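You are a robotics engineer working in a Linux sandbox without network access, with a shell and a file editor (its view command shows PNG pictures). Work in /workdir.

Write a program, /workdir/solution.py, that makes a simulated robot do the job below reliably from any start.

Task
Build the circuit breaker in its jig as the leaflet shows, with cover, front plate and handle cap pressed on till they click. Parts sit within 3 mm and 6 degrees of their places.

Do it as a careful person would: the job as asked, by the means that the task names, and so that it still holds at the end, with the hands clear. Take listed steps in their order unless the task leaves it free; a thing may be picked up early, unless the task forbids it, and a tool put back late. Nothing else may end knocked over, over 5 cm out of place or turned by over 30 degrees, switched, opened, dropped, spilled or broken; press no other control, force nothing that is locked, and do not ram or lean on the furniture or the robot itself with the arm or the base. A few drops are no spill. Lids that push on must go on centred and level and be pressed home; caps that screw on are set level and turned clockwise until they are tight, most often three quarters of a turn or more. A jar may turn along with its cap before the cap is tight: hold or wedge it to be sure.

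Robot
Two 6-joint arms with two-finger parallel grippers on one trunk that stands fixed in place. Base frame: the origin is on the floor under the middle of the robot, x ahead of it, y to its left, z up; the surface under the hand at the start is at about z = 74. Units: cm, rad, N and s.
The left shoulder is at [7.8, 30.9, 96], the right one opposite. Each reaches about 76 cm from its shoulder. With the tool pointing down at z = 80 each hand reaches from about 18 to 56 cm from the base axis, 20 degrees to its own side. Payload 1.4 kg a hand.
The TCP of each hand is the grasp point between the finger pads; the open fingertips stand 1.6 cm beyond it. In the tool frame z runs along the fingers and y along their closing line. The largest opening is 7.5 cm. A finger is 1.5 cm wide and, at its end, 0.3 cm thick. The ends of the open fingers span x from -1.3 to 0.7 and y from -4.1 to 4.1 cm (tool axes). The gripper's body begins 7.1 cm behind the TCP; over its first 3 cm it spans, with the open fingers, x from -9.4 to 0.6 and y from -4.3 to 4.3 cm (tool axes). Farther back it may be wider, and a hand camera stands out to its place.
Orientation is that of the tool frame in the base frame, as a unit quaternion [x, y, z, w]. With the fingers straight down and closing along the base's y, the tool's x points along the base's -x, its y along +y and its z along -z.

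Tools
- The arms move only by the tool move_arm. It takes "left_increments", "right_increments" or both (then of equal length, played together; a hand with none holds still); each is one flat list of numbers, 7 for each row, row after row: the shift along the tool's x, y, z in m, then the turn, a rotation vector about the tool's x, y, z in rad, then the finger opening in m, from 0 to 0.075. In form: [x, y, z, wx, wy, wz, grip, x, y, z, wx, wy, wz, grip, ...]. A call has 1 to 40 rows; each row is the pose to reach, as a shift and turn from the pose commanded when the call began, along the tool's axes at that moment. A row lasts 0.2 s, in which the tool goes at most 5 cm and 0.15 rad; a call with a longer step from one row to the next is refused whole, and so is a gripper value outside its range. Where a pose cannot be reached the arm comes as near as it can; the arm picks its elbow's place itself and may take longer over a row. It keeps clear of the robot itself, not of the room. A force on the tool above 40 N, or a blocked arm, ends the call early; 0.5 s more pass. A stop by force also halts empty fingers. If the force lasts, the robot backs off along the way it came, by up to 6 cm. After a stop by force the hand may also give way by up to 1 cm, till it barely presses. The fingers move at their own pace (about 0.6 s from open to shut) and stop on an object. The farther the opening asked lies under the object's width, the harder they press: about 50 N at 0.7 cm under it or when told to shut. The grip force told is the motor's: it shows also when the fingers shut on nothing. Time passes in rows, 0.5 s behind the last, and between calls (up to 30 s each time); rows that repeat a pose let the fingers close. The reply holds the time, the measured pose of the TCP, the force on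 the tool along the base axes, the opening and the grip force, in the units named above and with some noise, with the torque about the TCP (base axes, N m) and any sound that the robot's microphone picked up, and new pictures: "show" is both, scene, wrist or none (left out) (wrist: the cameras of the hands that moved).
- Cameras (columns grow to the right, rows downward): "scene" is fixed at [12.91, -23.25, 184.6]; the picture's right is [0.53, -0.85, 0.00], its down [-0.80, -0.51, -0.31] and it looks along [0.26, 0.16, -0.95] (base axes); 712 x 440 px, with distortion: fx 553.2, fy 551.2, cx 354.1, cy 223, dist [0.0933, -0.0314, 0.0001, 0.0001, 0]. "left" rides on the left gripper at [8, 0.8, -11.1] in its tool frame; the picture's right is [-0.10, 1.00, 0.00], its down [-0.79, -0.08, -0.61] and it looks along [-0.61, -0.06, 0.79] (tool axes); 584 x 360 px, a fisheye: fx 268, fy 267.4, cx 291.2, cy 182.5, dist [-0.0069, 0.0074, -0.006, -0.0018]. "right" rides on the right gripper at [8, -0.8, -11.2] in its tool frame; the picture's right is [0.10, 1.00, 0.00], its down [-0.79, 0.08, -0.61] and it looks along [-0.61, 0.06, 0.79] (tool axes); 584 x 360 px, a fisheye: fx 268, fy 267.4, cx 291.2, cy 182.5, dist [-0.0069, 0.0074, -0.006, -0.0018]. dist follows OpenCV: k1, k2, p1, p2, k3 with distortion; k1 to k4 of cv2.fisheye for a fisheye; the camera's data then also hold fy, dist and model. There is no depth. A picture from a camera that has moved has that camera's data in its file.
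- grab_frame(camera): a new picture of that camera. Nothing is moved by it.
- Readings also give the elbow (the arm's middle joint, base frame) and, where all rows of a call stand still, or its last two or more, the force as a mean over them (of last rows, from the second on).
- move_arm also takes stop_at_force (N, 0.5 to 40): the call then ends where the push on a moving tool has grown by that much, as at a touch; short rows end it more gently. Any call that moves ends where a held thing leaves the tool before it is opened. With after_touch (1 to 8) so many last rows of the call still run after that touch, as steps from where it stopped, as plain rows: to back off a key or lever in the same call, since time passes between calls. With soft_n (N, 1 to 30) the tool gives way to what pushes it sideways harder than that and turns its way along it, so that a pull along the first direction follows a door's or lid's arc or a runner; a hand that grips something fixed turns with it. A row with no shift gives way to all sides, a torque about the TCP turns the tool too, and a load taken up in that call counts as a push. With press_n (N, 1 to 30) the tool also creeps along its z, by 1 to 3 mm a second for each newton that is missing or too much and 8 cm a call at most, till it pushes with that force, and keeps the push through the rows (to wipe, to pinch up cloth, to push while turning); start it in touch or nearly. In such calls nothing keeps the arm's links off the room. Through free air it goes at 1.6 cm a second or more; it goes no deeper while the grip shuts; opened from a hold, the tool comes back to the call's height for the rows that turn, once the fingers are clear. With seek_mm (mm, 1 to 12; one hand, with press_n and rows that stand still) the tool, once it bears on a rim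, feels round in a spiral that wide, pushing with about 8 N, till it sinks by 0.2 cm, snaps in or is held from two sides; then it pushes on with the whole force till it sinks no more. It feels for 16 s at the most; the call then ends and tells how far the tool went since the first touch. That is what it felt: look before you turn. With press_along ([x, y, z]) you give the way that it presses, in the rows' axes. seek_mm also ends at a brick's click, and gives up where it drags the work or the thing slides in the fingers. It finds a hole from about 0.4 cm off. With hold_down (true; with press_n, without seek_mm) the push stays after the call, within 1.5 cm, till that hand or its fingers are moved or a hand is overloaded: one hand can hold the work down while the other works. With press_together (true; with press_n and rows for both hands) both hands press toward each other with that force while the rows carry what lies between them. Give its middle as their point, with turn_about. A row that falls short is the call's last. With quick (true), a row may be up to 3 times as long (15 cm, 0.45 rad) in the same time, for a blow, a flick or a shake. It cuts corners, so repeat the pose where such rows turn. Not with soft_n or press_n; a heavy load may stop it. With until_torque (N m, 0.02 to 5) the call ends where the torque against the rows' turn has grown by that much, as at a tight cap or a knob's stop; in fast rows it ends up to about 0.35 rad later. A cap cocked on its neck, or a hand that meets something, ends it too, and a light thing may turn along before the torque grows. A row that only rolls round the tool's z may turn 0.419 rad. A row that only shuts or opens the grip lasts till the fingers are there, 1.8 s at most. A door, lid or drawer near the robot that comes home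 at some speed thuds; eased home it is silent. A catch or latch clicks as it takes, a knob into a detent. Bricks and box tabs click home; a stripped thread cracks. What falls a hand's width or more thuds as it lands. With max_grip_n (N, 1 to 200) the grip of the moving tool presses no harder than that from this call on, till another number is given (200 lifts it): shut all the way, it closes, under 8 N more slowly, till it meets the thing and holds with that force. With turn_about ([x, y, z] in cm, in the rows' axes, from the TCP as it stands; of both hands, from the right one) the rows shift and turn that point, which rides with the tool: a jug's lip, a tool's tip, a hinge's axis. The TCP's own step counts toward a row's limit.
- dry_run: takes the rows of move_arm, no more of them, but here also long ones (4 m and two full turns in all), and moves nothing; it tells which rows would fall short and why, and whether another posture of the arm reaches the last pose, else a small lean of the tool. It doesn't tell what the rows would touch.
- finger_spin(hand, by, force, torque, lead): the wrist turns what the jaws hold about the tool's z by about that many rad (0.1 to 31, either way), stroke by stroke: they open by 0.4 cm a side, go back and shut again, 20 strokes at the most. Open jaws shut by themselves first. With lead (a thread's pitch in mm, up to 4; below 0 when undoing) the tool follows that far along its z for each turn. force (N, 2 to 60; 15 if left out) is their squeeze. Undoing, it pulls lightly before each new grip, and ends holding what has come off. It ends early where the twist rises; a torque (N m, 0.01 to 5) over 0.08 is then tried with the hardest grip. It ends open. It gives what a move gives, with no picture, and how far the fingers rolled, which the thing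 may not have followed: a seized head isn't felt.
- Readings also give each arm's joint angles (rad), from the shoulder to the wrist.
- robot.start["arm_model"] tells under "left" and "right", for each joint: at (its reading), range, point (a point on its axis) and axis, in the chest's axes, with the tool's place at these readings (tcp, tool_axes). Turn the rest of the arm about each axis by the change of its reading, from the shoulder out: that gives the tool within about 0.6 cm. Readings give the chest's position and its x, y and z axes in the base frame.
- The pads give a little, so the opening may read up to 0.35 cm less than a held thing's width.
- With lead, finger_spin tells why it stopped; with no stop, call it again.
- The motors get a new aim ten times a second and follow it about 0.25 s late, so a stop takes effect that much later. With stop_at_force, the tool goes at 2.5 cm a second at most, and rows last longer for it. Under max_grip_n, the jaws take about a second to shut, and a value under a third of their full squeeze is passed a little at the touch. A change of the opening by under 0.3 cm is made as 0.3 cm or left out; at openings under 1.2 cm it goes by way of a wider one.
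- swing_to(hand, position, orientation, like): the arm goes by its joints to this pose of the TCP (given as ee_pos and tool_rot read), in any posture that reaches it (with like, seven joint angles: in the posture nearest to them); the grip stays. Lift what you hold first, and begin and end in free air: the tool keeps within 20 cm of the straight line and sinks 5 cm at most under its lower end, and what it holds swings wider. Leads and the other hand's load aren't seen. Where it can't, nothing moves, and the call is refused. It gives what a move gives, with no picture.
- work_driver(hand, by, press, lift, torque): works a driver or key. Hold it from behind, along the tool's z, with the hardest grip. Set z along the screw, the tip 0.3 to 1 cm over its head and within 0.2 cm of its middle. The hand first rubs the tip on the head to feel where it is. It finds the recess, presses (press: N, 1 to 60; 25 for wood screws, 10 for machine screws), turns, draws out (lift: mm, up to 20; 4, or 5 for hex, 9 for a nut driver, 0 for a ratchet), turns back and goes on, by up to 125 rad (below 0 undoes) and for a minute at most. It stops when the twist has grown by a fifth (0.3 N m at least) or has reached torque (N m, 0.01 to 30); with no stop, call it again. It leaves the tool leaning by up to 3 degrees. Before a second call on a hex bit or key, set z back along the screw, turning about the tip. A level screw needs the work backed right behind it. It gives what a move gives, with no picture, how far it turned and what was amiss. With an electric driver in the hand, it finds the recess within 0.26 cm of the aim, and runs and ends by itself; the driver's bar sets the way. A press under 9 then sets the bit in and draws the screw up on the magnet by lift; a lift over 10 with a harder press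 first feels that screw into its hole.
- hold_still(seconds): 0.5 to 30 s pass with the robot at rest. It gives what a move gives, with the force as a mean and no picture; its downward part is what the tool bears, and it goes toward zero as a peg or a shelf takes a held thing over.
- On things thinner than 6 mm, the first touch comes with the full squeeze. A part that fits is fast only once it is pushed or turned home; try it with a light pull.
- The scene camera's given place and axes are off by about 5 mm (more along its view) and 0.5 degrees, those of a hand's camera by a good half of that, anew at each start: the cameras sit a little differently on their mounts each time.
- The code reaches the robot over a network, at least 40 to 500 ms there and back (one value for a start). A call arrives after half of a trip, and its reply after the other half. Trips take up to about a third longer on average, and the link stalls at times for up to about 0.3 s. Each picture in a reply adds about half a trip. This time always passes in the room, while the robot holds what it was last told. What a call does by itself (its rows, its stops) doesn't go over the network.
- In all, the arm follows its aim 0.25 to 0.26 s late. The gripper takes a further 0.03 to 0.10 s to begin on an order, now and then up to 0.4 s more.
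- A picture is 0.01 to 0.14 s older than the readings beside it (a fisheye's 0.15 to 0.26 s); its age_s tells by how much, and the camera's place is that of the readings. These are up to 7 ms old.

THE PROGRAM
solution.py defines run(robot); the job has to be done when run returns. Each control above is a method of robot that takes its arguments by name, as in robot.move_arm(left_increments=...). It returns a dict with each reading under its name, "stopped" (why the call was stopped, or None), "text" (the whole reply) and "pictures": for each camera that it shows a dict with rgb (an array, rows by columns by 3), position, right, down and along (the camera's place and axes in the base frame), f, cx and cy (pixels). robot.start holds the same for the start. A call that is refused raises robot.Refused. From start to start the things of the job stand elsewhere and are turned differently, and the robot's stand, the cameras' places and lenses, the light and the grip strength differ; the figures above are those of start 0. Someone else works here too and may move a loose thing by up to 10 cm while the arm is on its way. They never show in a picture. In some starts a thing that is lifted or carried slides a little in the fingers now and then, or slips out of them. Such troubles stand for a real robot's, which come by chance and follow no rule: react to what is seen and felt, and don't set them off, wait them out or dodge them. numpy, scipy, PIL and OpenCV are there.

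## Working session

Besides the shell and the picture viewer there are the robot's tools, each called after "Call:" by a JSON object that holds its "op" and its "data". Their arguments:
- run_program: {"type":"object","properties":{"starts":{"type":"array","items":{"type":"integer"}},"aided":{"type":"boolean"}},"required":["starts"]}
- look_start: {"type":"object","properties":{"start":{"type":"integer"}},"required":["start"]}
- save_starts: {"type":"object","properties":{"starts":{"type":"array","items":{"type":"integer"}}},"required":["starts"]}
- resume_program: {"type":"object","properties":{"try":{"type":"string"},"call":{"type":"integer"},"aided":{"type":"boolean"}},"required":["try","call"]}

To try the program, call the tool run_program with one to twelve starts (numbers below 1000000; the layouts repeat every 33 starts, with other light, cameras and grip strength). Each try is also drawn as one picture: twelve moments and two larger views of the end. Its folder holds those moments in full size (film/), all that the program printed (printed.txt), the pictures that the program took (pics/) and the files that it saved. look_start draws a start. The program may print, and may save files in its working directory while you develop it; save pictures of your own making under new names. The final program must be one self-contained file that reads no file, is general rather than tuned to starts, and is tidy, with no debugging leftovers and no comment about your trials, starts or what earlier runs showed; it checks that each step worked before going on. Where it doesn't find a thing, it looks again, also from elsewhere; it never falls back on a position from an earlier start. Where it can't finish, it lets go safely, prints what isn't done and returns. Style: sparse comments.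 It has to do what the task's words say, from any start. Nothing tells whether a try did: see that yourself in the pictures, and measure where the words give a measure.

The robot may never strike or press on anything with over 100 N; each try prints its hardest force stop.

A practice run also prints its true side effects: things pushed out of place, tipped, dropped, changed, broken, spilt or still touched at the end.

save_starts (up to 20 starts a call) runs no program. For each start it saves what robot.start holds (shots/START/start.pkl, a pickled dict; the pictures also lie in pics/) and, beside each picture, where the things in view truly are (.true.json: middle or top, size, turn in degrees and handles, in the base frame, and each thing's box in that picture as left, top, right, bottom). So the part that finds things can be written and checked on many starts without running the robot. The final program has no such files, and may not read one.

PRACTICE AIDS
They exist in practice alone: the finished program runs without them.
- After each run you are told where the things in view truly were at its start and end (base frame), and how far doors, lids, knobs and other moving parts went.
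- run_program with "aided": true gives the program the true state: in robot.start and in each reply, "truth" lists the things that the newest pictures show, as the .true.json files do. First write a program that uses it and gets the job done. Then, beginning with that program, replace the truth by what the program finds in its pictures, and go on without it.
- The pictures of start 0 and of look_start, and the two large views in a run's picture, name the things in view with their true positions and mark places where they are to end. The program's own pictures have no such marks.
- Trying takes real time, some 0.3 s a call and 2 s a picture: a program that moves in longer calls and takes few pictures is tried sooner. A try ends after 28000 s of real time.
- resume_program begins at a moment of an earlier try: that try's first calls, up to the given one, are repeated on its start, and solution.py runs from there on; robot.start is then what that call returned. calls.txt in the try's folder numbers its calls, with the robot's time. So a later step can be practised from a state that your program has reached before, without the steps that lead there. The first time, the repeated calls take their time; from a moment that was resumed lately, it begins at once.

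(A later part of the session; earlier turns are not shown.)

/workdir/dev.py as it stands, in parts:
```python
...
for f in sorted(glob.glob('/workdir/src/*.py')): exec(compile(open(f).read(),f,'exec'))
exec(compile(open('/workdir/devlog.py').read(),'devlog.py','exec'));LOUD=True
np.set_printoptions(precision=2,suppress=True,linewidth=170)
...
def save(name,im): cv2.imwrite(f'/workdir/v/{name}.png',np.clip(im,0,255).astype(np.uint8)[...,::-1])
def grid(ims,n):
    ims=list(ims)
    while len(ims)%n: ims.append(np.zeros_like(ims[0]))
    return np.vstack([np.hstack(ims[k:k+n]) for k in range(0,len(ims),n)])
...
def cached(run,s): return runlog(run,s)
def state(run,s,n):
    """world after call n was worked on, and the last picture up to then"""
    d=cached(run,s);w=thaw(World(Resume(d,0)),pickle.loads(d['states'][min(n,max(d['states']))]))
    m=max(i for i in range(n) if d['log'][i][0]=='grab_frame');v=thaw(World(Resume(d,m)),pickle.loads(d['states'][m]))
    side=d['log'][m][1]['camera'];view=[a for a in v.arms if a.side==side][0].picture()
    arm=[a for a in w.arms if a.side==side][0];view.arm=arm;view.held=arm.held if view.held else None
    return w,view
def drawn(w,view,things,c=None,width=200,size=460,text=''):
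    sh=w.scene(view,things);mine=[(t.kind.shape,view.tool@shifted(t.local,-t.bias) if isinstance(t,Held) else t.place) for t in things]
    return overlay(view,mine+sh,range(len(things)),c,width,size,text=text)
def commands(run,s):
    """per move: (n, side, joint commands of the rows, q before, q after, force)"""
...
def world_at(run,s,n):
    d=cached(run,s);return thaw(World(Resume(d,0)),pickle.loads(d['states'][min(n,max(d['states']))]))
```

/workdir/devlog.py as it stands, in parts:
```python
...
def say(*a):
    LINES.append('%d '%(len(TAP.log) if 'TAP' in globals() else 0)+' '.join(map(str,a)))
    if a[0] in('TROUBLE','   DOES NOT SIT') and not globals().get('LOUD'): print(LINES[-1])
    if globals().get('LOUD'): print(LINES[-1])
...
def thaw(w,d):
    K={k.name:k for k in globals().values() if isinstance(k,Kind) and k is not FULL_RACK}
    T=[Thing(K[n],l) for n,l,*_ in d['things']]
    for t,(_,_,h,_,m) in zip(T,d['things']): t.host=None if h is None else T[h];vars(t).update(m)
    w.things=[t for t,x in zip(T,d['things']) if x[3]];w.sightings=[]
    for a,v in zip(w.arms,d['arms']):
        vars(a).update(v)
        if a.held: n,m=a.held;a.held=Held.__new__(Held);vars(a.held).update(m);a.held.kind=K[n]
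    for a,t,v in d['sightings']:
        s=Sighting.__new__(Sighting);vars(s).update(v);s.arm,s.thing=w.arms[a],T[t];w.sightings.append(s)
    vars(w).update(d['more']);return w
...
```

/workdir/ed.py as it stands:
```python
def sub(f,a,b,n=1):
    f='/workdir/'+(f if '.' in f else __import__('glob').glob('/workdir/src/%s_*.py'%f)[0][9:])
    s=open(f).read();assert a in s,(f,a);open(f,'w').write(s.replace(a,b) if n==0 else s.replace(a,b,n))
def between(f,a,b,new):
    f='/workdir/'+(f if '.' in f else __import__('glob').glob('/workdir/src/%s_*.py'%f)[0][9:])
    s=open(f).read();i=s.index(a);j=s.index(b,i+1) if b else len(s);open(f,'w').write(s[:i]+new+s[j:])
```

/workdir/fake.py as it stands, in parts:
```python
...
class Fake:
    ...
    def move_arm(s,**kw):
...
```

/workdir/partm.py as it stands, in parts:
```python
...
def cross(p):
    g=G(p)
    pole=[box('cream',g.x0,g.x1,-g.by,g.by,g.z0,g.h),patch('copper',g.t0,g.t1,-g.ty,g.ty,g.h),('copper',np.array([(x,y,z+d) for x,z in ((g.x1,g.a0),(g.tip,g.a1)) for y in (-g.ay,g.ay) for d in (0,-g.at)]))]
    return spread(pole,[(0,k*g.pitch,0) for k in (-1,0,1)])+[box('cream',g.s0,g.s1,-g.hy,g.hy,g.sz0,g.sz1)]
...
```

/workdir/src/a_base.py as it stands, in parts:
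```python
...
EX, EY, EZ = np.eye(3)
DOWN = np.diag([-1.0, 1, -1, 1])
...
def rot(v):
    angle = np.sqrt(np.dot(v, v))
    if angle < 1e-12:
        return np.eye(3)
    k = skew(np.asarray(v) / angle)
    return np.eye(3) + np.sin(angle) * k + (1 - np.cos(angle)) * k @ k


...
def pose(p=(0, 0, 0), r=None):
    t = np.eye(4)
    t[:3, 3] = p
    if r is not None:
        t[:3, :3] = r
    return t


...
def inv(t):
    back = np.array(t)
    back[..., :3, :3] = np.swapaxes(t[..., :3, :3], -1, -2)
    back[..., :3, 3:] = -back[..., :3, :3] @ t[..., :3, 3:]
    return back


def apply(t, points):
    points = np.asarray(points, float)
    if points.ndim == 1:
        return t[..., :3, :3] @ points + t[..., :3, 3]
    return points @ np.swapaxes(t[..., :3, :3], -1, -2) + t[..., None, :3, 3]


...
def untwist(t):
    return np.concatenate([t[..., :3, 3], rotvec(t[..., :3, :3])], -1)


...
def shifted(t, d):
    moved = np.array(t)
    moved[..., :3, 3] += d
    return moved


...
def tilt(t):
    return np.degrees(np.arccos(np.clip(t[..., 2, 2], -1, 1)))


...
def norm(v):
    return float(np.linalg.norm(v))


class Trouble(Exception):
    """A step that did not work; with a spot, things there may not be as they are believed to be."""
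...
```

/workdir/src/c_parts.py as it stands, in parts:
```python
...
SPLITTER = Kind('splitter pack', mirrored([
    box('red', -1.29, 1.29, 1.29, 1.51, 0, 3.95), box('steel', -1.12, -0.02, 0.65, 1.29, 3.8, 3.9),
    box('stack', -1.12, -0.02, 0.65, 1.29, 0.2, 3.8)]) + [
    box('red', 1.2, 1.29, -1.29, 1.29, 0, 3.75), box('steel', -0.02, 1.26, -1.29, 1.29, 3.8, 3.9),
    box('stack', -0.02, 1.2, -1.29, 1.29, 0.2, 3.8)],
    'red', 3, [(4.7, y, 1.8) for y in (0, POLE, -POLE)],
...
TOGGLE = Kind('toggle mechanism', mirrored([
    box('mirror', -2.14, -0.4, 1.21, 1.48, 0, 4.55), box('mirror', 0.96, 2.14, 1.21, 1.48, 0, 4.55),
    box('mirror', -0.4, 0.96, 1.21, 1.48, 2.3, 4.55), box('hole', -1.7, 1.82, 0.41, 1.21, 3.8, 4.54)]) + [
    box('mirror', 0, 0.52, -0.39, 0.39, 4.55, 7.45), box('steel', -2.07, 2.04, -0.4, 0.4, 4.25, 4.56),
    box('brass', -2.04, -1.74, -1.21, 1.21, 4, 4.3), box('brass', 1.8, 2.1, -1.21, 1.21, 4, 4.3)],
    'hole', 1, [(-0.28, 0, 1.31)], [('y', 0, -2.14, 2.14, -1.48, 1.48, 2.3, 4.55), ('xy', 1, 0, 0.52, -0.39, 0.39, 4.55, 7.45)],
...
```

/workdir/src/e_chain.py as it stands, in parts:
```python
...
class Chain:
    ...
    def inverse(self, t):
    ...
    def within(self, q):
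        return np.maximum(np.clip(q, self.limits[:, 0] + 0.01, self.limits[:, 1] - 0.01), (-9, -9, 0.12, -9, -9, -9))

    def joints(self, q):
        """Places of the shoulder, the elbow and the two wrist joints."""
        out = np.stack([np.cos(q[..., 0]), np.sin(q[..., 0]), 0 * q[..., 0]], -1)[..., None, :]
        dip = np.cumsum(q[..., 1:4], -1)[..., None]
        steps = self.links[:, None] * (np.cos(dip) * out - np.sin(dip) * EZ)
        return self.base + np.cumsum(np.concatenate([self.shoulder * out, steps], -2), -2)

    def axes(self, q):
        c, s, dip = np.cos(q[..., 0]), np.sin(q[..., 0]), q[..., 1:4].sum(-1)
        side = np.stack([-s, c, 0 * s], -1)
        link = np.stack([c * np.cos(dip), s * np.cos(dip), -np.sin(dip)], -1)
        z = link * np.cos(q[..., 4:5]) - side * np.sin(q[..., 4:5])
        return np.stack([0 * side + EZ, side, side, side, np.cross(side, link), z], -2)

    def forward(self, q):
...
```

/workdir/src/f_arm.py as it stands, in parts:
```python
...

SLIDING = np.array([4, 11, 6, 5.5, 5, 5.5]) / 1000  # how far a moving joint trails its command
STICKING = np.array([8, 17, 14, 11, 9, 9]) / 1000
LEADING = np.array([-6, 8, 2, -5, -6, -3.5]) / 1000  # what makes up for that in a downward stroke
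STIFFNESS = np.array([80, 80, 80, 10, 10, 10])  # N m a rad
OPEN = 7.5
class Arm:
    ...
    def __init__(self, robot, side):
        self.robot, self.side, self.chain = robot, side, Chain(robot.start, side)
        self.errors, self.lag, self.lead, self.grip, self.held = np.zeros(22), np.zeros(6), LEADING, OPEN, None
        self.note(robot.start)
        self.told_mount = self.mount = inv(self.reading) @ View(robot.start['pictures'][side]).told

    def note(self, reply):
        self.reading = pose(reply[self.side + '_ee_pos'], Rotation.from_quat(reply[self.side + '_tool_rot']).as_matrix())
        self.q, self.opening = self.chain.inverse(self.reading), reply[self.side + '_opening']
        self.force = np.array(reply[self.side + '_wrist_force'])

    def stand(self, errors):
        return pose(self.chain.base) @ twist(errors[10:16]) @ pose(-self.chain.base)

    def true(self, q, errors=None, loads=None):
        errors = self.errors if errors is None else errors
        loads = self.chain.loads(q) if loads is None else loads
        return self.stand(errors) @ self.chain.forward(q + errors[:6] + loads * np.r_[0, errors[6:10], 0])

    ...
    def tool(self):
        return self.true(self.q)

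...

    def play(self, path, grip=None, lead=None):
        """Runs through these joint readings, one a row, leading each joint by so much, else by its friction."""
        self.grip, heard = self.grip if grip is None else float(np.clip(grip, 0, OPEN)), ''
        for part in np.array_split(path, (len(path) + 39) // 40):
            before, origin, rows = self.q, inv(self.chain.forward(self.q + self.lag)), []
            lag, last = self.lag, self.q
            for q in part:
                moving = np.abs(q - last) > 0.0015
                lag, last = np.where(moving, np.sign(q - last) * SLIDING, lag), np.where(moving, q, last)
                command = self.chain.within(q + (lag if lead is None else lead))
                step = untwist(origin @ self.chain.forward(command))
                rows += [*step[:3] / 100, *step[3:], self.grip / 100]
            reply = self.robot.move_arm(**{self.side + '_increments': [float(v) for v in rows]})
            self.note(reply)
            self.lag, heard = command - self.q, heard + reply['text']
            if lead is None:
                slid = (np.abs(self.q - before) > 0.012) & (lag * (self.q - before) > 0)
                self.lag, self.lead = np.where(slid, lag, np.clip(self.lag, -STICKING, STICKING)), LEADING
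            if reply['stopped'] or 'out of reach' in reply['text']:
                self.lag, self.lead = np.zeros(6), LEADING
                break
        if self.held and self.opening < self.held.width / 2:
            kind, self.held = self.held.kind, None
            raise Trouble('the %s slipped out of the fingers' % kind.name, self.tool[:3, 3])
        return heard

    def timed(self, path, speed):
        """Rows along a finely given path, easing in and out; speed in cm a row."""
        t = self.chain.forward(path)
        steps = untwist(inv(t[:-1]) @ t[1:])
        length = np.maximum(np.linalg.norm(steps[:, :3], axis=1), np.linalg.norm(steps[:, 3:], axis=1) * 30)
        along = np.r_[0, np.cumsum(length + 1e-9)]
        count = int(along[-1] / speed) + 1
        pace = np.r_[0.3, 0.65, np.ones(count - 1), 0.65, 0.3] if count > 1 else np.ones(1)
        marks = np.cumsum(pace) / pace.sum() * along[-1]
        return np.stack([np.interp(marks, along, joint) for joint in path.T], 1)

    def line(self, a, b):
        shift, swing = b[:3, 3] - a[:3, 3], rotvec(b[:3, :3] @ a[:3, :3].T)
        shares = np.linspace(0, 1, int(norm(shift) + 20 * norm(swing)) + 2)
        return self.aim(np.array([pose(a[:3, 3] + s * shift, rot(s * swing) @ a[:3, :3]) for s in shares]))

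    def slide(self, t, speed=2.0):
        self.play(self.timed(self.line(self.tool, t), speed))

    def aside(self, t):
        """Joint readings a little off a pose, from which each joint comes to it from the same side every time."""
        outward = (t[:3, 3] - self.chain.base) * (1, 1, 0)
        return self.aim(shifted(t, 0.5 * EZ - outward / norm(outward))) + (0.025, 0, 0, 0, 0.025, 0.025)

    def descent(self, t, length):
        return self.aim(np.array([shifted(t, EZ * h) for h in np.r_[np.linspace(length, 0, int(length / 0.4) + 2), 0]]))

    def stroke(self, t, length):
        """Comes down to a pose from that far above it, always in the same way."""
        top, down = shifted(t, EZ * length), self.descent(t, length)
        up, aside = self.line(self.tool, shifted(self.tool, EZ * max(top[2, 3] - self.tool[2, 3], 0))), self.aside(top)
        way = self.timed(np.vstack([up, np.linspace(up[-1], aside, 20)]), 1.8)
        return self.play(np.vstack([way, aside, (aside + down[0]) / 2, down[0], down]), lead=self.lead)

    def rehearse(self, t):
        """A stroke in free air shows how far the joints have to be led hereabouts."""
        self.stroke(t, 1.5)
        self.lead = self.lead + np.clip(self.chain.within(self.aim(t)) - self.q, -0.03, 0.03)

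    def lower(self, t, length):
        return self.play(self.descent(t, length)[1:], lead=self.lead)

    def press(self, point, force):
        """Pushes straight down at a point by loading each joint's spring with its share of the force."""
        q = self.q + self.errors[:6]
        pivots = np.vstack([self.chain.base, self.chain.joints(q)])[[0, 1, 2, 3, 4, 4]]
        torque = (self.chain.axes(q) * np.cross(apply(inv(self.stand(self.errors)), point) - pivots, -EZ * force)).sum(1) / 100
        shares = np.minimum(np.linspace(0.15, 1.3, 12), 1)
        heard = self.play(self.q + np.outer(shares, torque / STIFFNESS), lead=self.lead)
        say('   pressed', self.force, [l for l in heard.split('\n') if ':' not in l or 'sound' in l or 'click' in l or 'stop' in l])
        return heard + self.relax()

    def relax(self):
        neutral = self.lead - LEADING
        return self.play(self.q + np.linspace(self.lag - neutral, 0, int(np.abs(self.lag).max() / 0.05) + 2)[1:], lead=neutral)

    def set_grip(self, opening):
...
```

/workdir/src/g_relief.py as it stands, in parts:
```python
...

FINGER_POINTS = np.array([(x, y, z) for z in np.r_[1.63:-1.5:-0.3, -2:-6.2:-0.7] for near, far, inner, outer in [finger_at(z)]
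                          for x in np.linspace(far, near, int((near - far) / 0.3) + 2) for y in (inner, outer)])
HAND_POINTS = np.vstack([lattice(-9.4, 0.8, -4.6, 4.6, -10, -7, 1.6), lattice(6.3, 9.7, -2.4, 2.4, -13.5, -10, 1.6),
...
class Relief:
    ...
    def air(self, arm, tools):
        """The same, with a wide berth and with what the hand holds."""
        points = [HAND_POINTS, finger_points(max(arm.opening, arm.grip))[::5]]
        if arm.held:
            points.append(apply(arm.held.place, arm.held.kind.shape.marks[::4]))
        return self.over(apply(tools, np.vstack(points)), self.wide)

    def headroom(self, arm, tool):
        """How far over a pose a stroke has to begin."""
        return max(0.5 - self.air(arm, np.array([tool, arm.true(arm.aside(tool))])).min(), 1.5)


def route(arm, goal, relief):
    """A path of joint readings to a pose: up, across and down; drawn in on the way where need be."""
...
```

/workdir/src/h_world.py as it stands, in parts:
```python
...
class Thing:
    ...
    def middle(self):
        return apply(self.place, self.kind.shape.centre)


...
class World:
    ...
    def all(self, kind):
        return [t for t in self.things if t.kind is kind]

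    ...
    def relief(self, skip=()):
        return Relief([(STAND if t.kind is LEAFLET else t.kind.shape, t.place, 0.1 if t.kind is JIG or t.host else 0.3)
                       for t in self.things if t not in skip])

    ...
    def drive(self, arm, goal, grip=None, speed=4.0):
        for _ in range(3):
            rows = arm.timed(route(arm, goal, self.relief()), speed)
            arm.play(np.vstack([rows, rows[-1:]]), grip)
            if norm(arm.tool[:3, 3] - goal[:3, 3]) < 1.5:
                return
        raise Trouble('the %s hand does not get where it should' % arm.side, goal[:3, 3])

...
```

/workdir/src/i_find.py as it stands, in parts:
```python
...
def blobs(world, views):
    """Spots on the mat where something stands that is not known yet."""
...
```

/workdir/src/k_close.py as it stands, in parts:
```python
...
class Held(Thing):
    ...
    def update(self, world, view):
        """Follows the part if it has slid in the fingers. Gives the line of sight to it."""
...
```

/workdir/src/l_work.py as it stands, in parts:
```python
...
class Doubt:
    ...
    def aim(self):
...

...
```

```bash
cd /workdir && ./py <<'E'
d=cached(15,7)
for n,(a,b,c) in enumerate(d['log']):
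    if c['stopped']: print(n+1,len(d['log']),c['stopped'],c['right_ee_pos'],c['right_wrist_force'],c['right_joint angles']);m=n+1
for n,h,P,q0,q,f in commands(15,7):
    if n==m:
        w=world_at(15,7,n-1);a=w.arms[1]
        for p in P[::2]: t=a.true(p);print(np.degrees(p).round(),t[:3,3],round(tilt(t@DOWN)),'air %.1f'%w.relief().air(a,t))
print([(t.kind.name[:5],t.middle[:2].round()) for t in w.things])
ims=[]
for s,n in ((26,274),(5,277)):
    w,v=state(15,s,n);t=w.all(TOGGLE)[0];b=blobs(w,[v]);print([x[:2] for x in b if norm((x-t.middle)[:2])<9],t.middle)
    im=drawn(w,v,[t],width=260);ims.append(im)
w,v=state(15,26,182);t=[t for t in w.all(SPLITTER) if t.host][-1];ims.append(drawn(w,v,[t,w.jig],width=300))
save('a',grid(ims,3))
E
```

```text
129 166 stopped in row 1 (right hand): the force on the tool passed its limit at 40 N (the readings are from after the stop); the commanded pose is now the measured one [38.27, 4.35, 76.65] [0.0, -0.5, -0.1] [0.798, 0.838, 0.0, 1.511, 0.456, 1.463, -0.204]
[ 45. -41.  73.  39.  -6. -12.] [38.78  2.82 75.79] 19 air -3.2
[ 45. -41.  73.  39.  -6. -12.] [38.78  2.82 75.79] 19 air -3.2
[('jig', array([ 45., -11.])), ('leafl', array([ 76., -18.])), ('cover', array([ 35., -29.])), ('shunt', array([ 52., -46.])), ('alarm', array([ 60., -13.])), ('handl', array([34., 17.])), ('conta', array([30., -6.])), ('split', array([29., 16.])), ('trip ', array([ 51., -35.])), ('fixed', array([65., 28.])), ('split', array([47.,  5.])), ('split', array([66., 14.])), ('trip ', array([ 59., -27.])), ('rack', array([45., 23.])), ('phase', array([42., 23.])), ('phase', array([44., 23.])), ('phase', array([47., 23.])), ('phase', array([49., 23.])), ('front', array([ 37., -45.])), ('trip ', array([ 50., -25.])), ('toggl', array([62., -6.])), ('fixed',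 array([ 50., -11.])), ('fixed', array([37.,  5.]))]
[array([34. , 33.5])] [34.94 33.02 77.72]
[array([27.75, 18.75])] [27.84 19.75 77.72]
```

View /workdir/v/a.png

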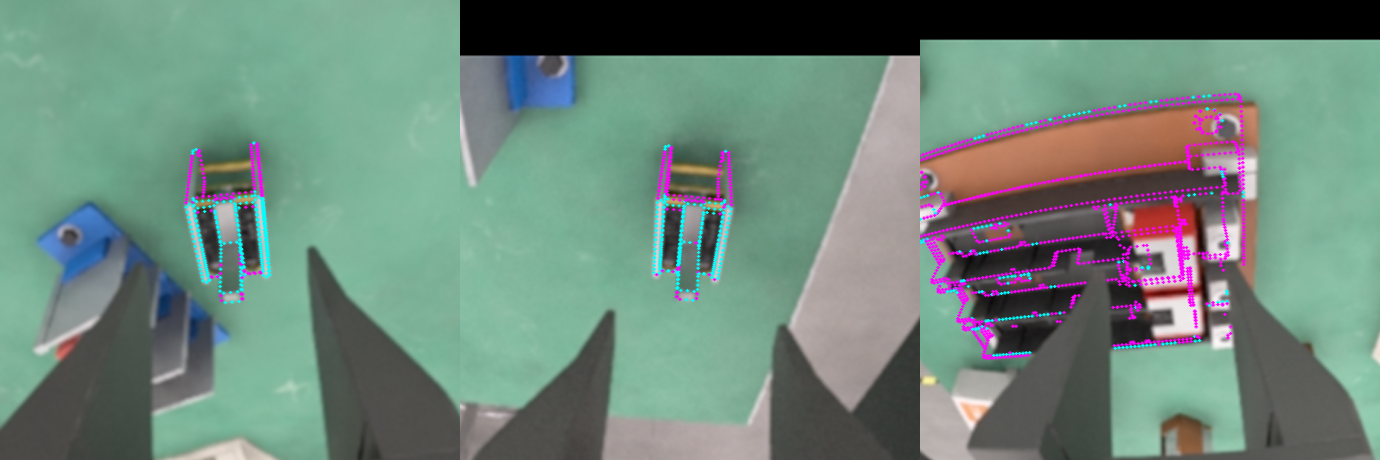

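```bash
cd /workdir && cp -r src old/src_ctx7a && python - <<'E'
from ed import *
# ---- arm
between('f',"SLIDING = ","STIFFNESS","""SLIDING = np.array([5, 12, 4, 5, 5, 6]) / 1000  # how far a moving joint trails its command
DOWNWARD = np.array([-1, 1, 1, -1, -1, -1])  # the way that each joint turns at the end of a downward stroke
LEAD, RUN_UP = SLIDING * DOWNWARD, np.array([25, 25, 30, 40, 25, 25]) / 1000 * DOWNWARD
""")
sub('f',"""        self.errors, self.lag, self.lead, self.grip, self.held = np.zeros(22), np.zeros(6), LEADING, OPEN, None
        self.note(robot.start)
""","""        self.errors, self.grip, self.held, self.clicked = np.zeros(22), OPEN, None, False
        self.note(robot.start)
        self.command = self.reading
""")
between('f',"    def play(","    def timed(",'''    def play(self, path, grip=None):
        """Commands these joint angles, one a row."""
        self.grip = self.grip if grip is None else float(np.clip(grip, 0, OPEN))
        path = np.vstack([self.chain.inverse(self.command), self.chain.within(path)])
        pieces = (self.lengths(path) / 4.3).astype(int) + 1
        poses = self.chain.forward(np.vstack([np.linspace(a, b, n + 1)[1:] for a, b, n in zip(path, path[1:], pieces)]))
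        for part in np.array_split(poses, (len(poses) + 39) // 40):
            rows = np.c_[untwist(inv(self.command) @ part), np.full(len(part), self.grip)] / (100, 100, 100, 1, 1, 1, 100)
            reply = self.robot.move_arm(**{self.side + '_increments': rows.ravel().tolist()})
            self.note(reply)
            self.command, self.clicked = part[-1], self.clicked or any(s in str(reply.get('heard')) for s in ('snap', 'click'))
            if 'heard' in reply or reply['stopped']:
                say('   HEARD', reply.get('heard'), reply['stopped'])
            if reply['stopped'] or 'out of reach' in reply['text']:
                self.command = self.reading
                break
        if self.held and self.opening < self.held.width / 2:
            kind, self.held = self.held.kind, None
            raise Trouble('the %s slipped out of the fingers' % kind.name, self.tool[:3, 3])

    def follow(self, path, speed, grip=None):
        """Runs along a path of joint readings, leading each joint by its friction."""
        lead, last, rows = np.zeros(6), self.q, []
        for q in self.timed(path, speed):
            moving = np.abs(q - last) > 0.0015
            lead, last = np.where(moving, np.sign(q - last) * SLIDING, lead), np.where(moving, q, last)
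            rows.append(q + lead)
        self.play(np.array(rows + rows[-1:]), grip)

    def lengths(self, path):
        t = self.chain.forward(path)
        steps = untwist(inv(t[:-1]) @ t[1:])
        return np.maximum(np.linalg.norm(steps[:, :3], axis=1), np.linalg.norm(steps[:, 3:], axis=1) * 30)

''')
between('f',"        t = self.chain.forward(path)\n        steps = untwist(inv(t[:-1]) @ t[1:])\n        length =","        count = int(","        along = np.r_[0, np.cumsum(self.lengths(path) + 1e-9)]\n")
between('f',"    def slide(","",'''    def slide(self, t, speed=2.0):
        self.follow(self.line(self.tool, t), speed)

    def descent(self, t, length):
        return self.aim(np.array([shifted(t, EZ * h) for h in np.r_[np.linspace(length, 0, int(length / 0.4) + 2), 0]]))

    def stroke(self, t, length):
        """Comes down to a pose from that far above it, each joint from the same side every time."""
        down = self.descent(t, length)
        up = self.line(self.tool, shifted(self.tool, EZ * max(t[2, 3] + length - self.tool[2, 3], 0)))
        way = self.timed(np.vstack([up, np.linspace(up[-1], down[0] - RUN_UP, 20)]), 1.8)
        self.play(np.vstack([way, down[0] - np.outer((1, 0.65, 0.3), RUN_UP), down]) + LEAD)

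    def lower(self, t, length):
        self.play(self.descent(t, length)[1:] + LEAD)

    def learn(self, across, down=0.0):
        """Takes shares of how far the last stroke has missed as an error in what is believed to be commanded."""
        meant = self.chain.forward(self.chain.inverse(self.command) - LEAD)
        miss = np.clip(self.reading[:3, 3] - meant[:3, 3], -1.2, 1.2)
        self.command = shifted(self.command, miss * (across, across, down))
        self.command = self.command @ pose(r=rot(untwist(inv(meant) @ self.reading)[3:] * down / 4))
        return miss

    def rehearse(self, t):
        for _ in range(2):
            self.stroke(t, 1.2)
            miss = self.learn(0.7, 0.9)
            say('   rehearsed', miss)
            if norm(miss[:2]) < 0.35:
                break

    def press(self, point, force):
        """Pushes straight down at a point by loading each joint's spring with its share of the force."""
        q = self.q + self.errors[:6]
        pivots = np.vstack([self.chain.base, self.chain.joints(q)])[[0, 1, 2, 3, 4, 4]]
        torque = (self.chain.axes(q) * np.cross(apply(inv(self.stand(self.errors)), point) - pivots, -EZ * force)).sum(1) / 100
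        self.play(self.q + LEAD + np.outer(np.minimum(np.linspace(0.15, 1.3, 12), 1), torque / STIFFNESS))
        say('   pressed', force, self.force, self.clicked)
        self.relax()

    def relax(self):
        path = np.array([self.chain.inverse(self.command), self.q])
        self.play(np.linspace(*path, int(self.lengths(path)[0] / 2.5) + 2)[1:])

    def set_grip(self, opening):
        self.play(np.tile(self.chain.inverse(self.command), (2, 1)), opening)
''')
sub('g',"arm.true(arm.aside(tool))","arm.true(arm.aim(tool) - RUN_UP * (1, 0, 0, 0, 1, 1))")
sub('g',"for x in np.linspace(far, near, int((near - far) / 0.3) + 2)","for x in np.linspace(far - 0.2, near, int((near - far) / 0.3) + 2)")
sub('g',"np.r_[1.63:-1.5:-0.3, -2:-6.2:-0.7]","np.r_[1.63:0:-0.2, -0.1:-1.5:-0.3, -2:-6.2:-0.7]")
sub('h',"""            rows = arm.timed(route(arm, goal, self.relief()), speed)
            arm.play(np.vstack([rows, rows[-1:]]), grip)
            if norm(arm.tool[:3, 3] - goal[:3, 3]) < 1.5:""","""            arm.follow(route(arm, goal, self.relief()), speed, grip)
            if norm(arm.tool[:3, 3] - goal[:3, 3]) < 2:""")
sub('devlog.py',"        vars(a).update(v)\n","        vars(a).update(v)\n        if 'command' not in v: a.command=a.chain.forward(a.q+a.lag)\n")
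E
grep -n "lead\b\|\.lag\|aside(" src/*.py | grep -v "^src/f_arm"
```

```text
src/l_work.py:76:def set_aside(world, arm):
src/l_work.py:169:                    set_aside(world, arm)
```

```bash
cd /workdir && wc -l src/*.py && cat src/a_base.py src/f_arm.py
```

```text
  103 src/a_base.py
  124 src/b_shape.py
  145 src/c_parts.py
  188 src/d_view.py
   80 src/e_chain.py
  157 src/f_arm.py
   74 src/g_relief.py
  147 src/h_world.py
  241 src/i_find.py
  211 src/j_plan.py
  173 src/k_close.py
  210 src/l_work.py
 1853 total
import functools
import itertools

import cv2
import numpy as np
from scipy import fft
from scipy.spatial import ConvexHull
from scipy.spatial.transform import Rotation

EX, EY, EZ = np.eye(3)
DOWN = np.diag([-1.0, 1, -1, 1])


# ---------------------------------------------------------------- geometry (cm, rad)

def skew(v):
    return np.array([[0, -v[2], v[1]], [v[2], 0, -v[0]], [-v[1], v[0], 0]])


def rot(v):
    angle = np.sqrt(np.dot(v, v))
    if angle < 1e-12:
        return np.eye(3)
    k = skew(np.asarray(v) / angle)
    return np.eye(3) + np.sin(angle) * k + (1 - np.cos(angle)) * k @ k


def rotvec(r):
    v = np.stack([r[..., 2, 1] - r[..., 1, 2], r[..., 0, 2] - r[..., 2, 0], r[..., 1, 0] - r[..., 0, 1]], -1) / 2
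    s, c = np.linalg.norm(v, axis=-1), (np.trace(r, axis1=-2, axis2=-1) - 1) / 2
    if np.min(c) < -0.99:
        return Rotation.from_matrix(r).as_rotvec()
    return v * (np.arctan2(s, c) / np.maximum(s, 1e-12))[..., None]


def pose(p=(0, 0, 0), r=None):
    t = np.eye(4)
    t[:3, 3] = p
    if r is not None:
        t[:3, :3] = r
    return t


def turn(axis, degrees):
    return pose(r=rot(axis * np.radians(degrees)))


def inv(t):
    back = np.array(t)
    back[..., :3, :3] = np.swapaxes(t[..., :3, :3], -1, -2)
    back[..., :3, 3:] = -back[..., :3, :3] @ t[..., :3, 3:]
    return back


def apply(t, points):
    points = np.asarray(points, float)
    if points.ndim == 1:
        return t[..., :3, :3] @ points + t[..., :3, 3]
    return points @ np.swapaxes(t[..., :3, :3], -1, -2) + t[..., None, :3, 3]


def twist(d):
    return pose(d[:3], rot(d[3:]))


def untwist(t):
    return np.concatenate([t[..., :3, 3], rotvec(t[..., :3, :3])], -1)


def adjoint(t):
    """Carries a twist from the frame t to the frame that t is given in."""
    r = t[:3, :3]
    return np.block([[r, skew(t[:3, 3]) @ r], [0 * r, r]])


def shifted(t, d):
    moved = np.array(t)
    moved[..., :3, 3] += d
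    return moved


def heading(t):
    return np.degrees(np.arctan2(t[1, 0] - t[0, 1], t[0, 0] + t[1, 1]))


def tilt(t):
    return np.degrees(np.arccos(np.clip(t[..., 2, 2], -1, 1)))


def wrap(degrees):
    return (degrees + 180) % 360 - 180


def norm(v):
    return float(np.linalg.norm(v))


class Trouble(Exception):
    """A step that did not work; with a spot, things there may not be as they are believed to be."""

    def __init__(self, text, spot=None):
        super().__init__(text)
        self.spot = spot


# ---------------------------------------------------------------- an arm

SLIDING = np.array([5, 12, 4, 5, 5, 6]) / 1000  # how far a moving joint trails its command
DOWNWARD = np.array([-1, 1, 1, -1, -1, -1])  # the way that each joint turns at the end of a downward stroke
LEAD, RUN_UP = SLIDING * DOWNWARD, np.array([25, 25, 30, 40, 25, 25]) / 1000 * DOWNWARD
STIFFNESS = np.array([80, 80, 80, 10, 10, 10])  # N m a rad
OPEN = 7.5


class Arm:
    """One arm. Its errors: joint offsets (6), sag (4), place of its base (6) and of its camera (6)."""

    def __init__(self, robot, side):
        self.robot, self.side, self.chain = robot, side, Chain(robot.start, side)
        self.errors, self.grip, self.held, self.clicked = np.zeros(22), OPEN, None, False
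        self.note(robot.start)
        self.command = self.reading
        self.told_mount = self.mount = inv(self.reading) @ View(robot.start['pictures'][side]).told

    def note(self, reply):
        self.reading = pose(reply[self.side + '_ee_pos'], Rotation.from_quat(reply[self.side + '_tool_rot']).as_matrix())
        self.q, self.opening = self.chain.inverse(self.reading), reply[self.side + '_opening']
        self.force = np.array(reply[self.side + '_wrist_force'])

    def stand(self, errors):
        return pose(self.chain.base) @ twist(errors[10:16]) @ pose(-self.chain.base)

    def true(self, q, errors=None, loads=None):
        errors = self.errors if errors is None else errors
        loads = self.chain.loads(q) if loads is None else loads
        return self.stand(errors) @ self.chain.forward(q + errors[:6] + loads * np.r_[0, errors[6:10], 0])

    def aim(self, t):
        """The joint readings at which the tool truly is at t."""
        q = bent = self.chain.inverse(inv(self.stand(self.errors)) @ t) - self.errors[:6]
        for _ in range(2):
            q = bent - self.chain.loads(q) * np.r_[0, self.errors[6:10], 0]
        return q

    def room(self, t):
        return self.chain.room(self.aim(t))

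    @property
    def tool(self):
        return self.true(self.q)

    @property
    def eye(self):
        return twist(self.errors[16:]) @ self.mount

    def picture(self):
        view = View(self.robot.grab_frame(camera=self.side)['pictures'][self.side])
        view.arm, view.opening, view.held = self, self.opening, self.held
        view.q = self.chain.inverse(view.told @ inv(self.told_mount))
        self.locate(view)
        return view

    def locate(self, view):
        view.tool = self.true(view.q)
        view.place = view.tool @ self.eye

    def play(self, path, grip=None):
        """Commands these joint angles, one a row."""
        self.grip = self.grip if grip is None else float(np.clip(grip, 0, OPEN))
        path = np.vstack([self.chain.inverse(self.command), self.chain.within(path)])
        pieces = (self.lengths(path) / 4.3).astype(int) + 1
        poses = self.chain.forward(np.vstack([np.linspace(a, b, n + 1)[1:] for a, b, n in zip(path, path[1:], pieces)]))
        for part in np.array_split(poses, (len(poses) + 39) // 40):
            rows = np.c_[untwist(inv(self.command) @ part), np.full(len(part), self.grip)] / (100, 100, 100, 1, 1, 1, 100)
            reply = self.robot.move_arm(**{self.side + '_increments': rows.ravel().tolist()})
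            self.note(reply)
            self.command, self.clicked = part[-1], self.clicked or any(s in str(reply.get('heard')) for s in ('snap', 'click'))
            if 'heard' in reply or reply['stopped']:
                say('   HEARD', reply.get('heard'), reply['stopped'])
            if reply['stopped'] or 'out of reach' in reply['text']:
                self.command = self.reading
                break
        if self.held and self.opening < self.held.width / 2:
            kind, self.held = self.held.kind, None
            raise Trouble('the %s slipped out of the fingers' % kind.name, self.tool[:3, 3])

    def follow(self, path, speed, grip=None):
        """Runs along a path of joint readings, leading each joint by its friction."""
        lead, last, rows = np.zeros(6), self.q, []
        for q in self.timed(path, speed):
            moving = np.abs(q - last) > 0.0015
            lead, last = np.where(moving, np.sign(q - last) * SLIDING, lead), np.where(moving, q, last)
            rows.append(q + lead)
        self.play(np.array(rows + rows[-1:]), grip)

    def lengths(self, path):
        t = self.chain.forward(path)
        steps = untwist(inv(t[:-1]) @ t[1:])
        return np.maximum(np.linalg.norm(steps[:, :3], axis=1), np.linalg.norm(steps[:, 3:], axis=1) * 30)

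    def timed(self, path, speed):
        """Rows along a finely given path, easing in and out; speed in cm a row."""
        along = np.r_[0, np.cumsum(self.lengths(path) + 1e-9)]
        count = int(along[-1] / speed) + 1
        pace = np.r_[0.3, 0.65, np.ones(count - 1), 0.65, 0.3] if count > 1 else np.ones(1)
        marks = np.cumsum(pace) / pace.sum() * along[-1]
        return np.stack([np.interp(marks, along, joint) for joint in path.T], 1)

    def line(self, a, b):
        shift, swing = b[:3, 3] - a[:3, 3], rotvec(b[:3, :3] @ a[:3, :3].T)
        shares = np.linspace(0, 1, int(norm(shift) + 20 * norm(swing)) + 2)
        return self.aim(np.array([pose(a[:3, 3] + s * shift, rot(s * swing) @ a[:3, :3]) for s in shares]))

    def slide(self, t, speed=2.0):
        self.follow(self.line(self.tool, t), speed)

    def descent(self, t, length):
        return self.aim(np.array([shifted(t, EZ * h) for h in np.r_[np.linspace(length, 0, int(length / 0.4) + 2), 0]]))

    def stroke(self, t, length):
        """Comes down to a pose from that far above it, each joint from the same side every time."""
        down = self.descent(t, length)
        up = self.line(self.tool, shifted(self.tool, EZ * max(t[2, 3] + length - self.tool[2, 3], 0)))
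        way = self.timed(np.vstack([up, np.linspace(up[-1], down[0] - RUN_UP, 20)]), 1.8)
        self.play(np.vstack([way, down[0] - np.outer((1, 0.65, 0.3), RUN_UP), down]) + LEAD)

    def lower(self, t, length):
        self.play(self.descent(t, length)[1:] + LEAD)

    def learn(self, across, down=0.0):
        """Takes shares of how far the last stroke has missed as an error in what is believed to be commanded."""
        meant = self.chain.forward(self.chain.inverse(self.command) - LEAD)
        miss = np.clip(self.reading[:3, 3] - meant[:3, 3], -1.2, 1.2)
        self.command = shifted(self.command, miss * (across, across, down))
        self.command = self.command @ pose(r=rot(untwist(inv(meant) @ self.reading)[3:] * down / 4))
        return miss

    def rehearse(self, t):
        for _ in range(2):
            self.stroke(t, 1.2)
            miss = self.learn(0.7, 0.9)
            say('   rehearsed', miss)
            if norm(miss[:2]) < 0.35:
                break

    def press(self, point, force):
        """Pushes straight down at a point by loading each joint's spring with its share of the force."""
        q = self.q + self.errors[:6]
        pivots = np.vstack([self.chain.base, self.chain.joints(q)])[[0, 1, 2, 3, 4, 4]]
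        torque = (self.chain.axes(q) * np.cross(apply(inv(self.stand(self.errors)), point) - pivots, -EZ * force)).sum(1) / 100
        self.play(self.q + LEAD + np.outer(np.minimum(np.linspace(0.15, 1.3, 12), 1), torque / STIFFNESS))
        say('   pressed', force, self.force, self.clicked)
        self.relax()

    def relax(self):
        path = np.array([self.chain.inverse(self.command), self.q])
        self.play(np.linspace(*path, int(self.lengths(path)[0] / 2.5) + 2)[1:])

        self.play(np.tile(self.chain.inverse(self.command), (2, 1)), opening)
```

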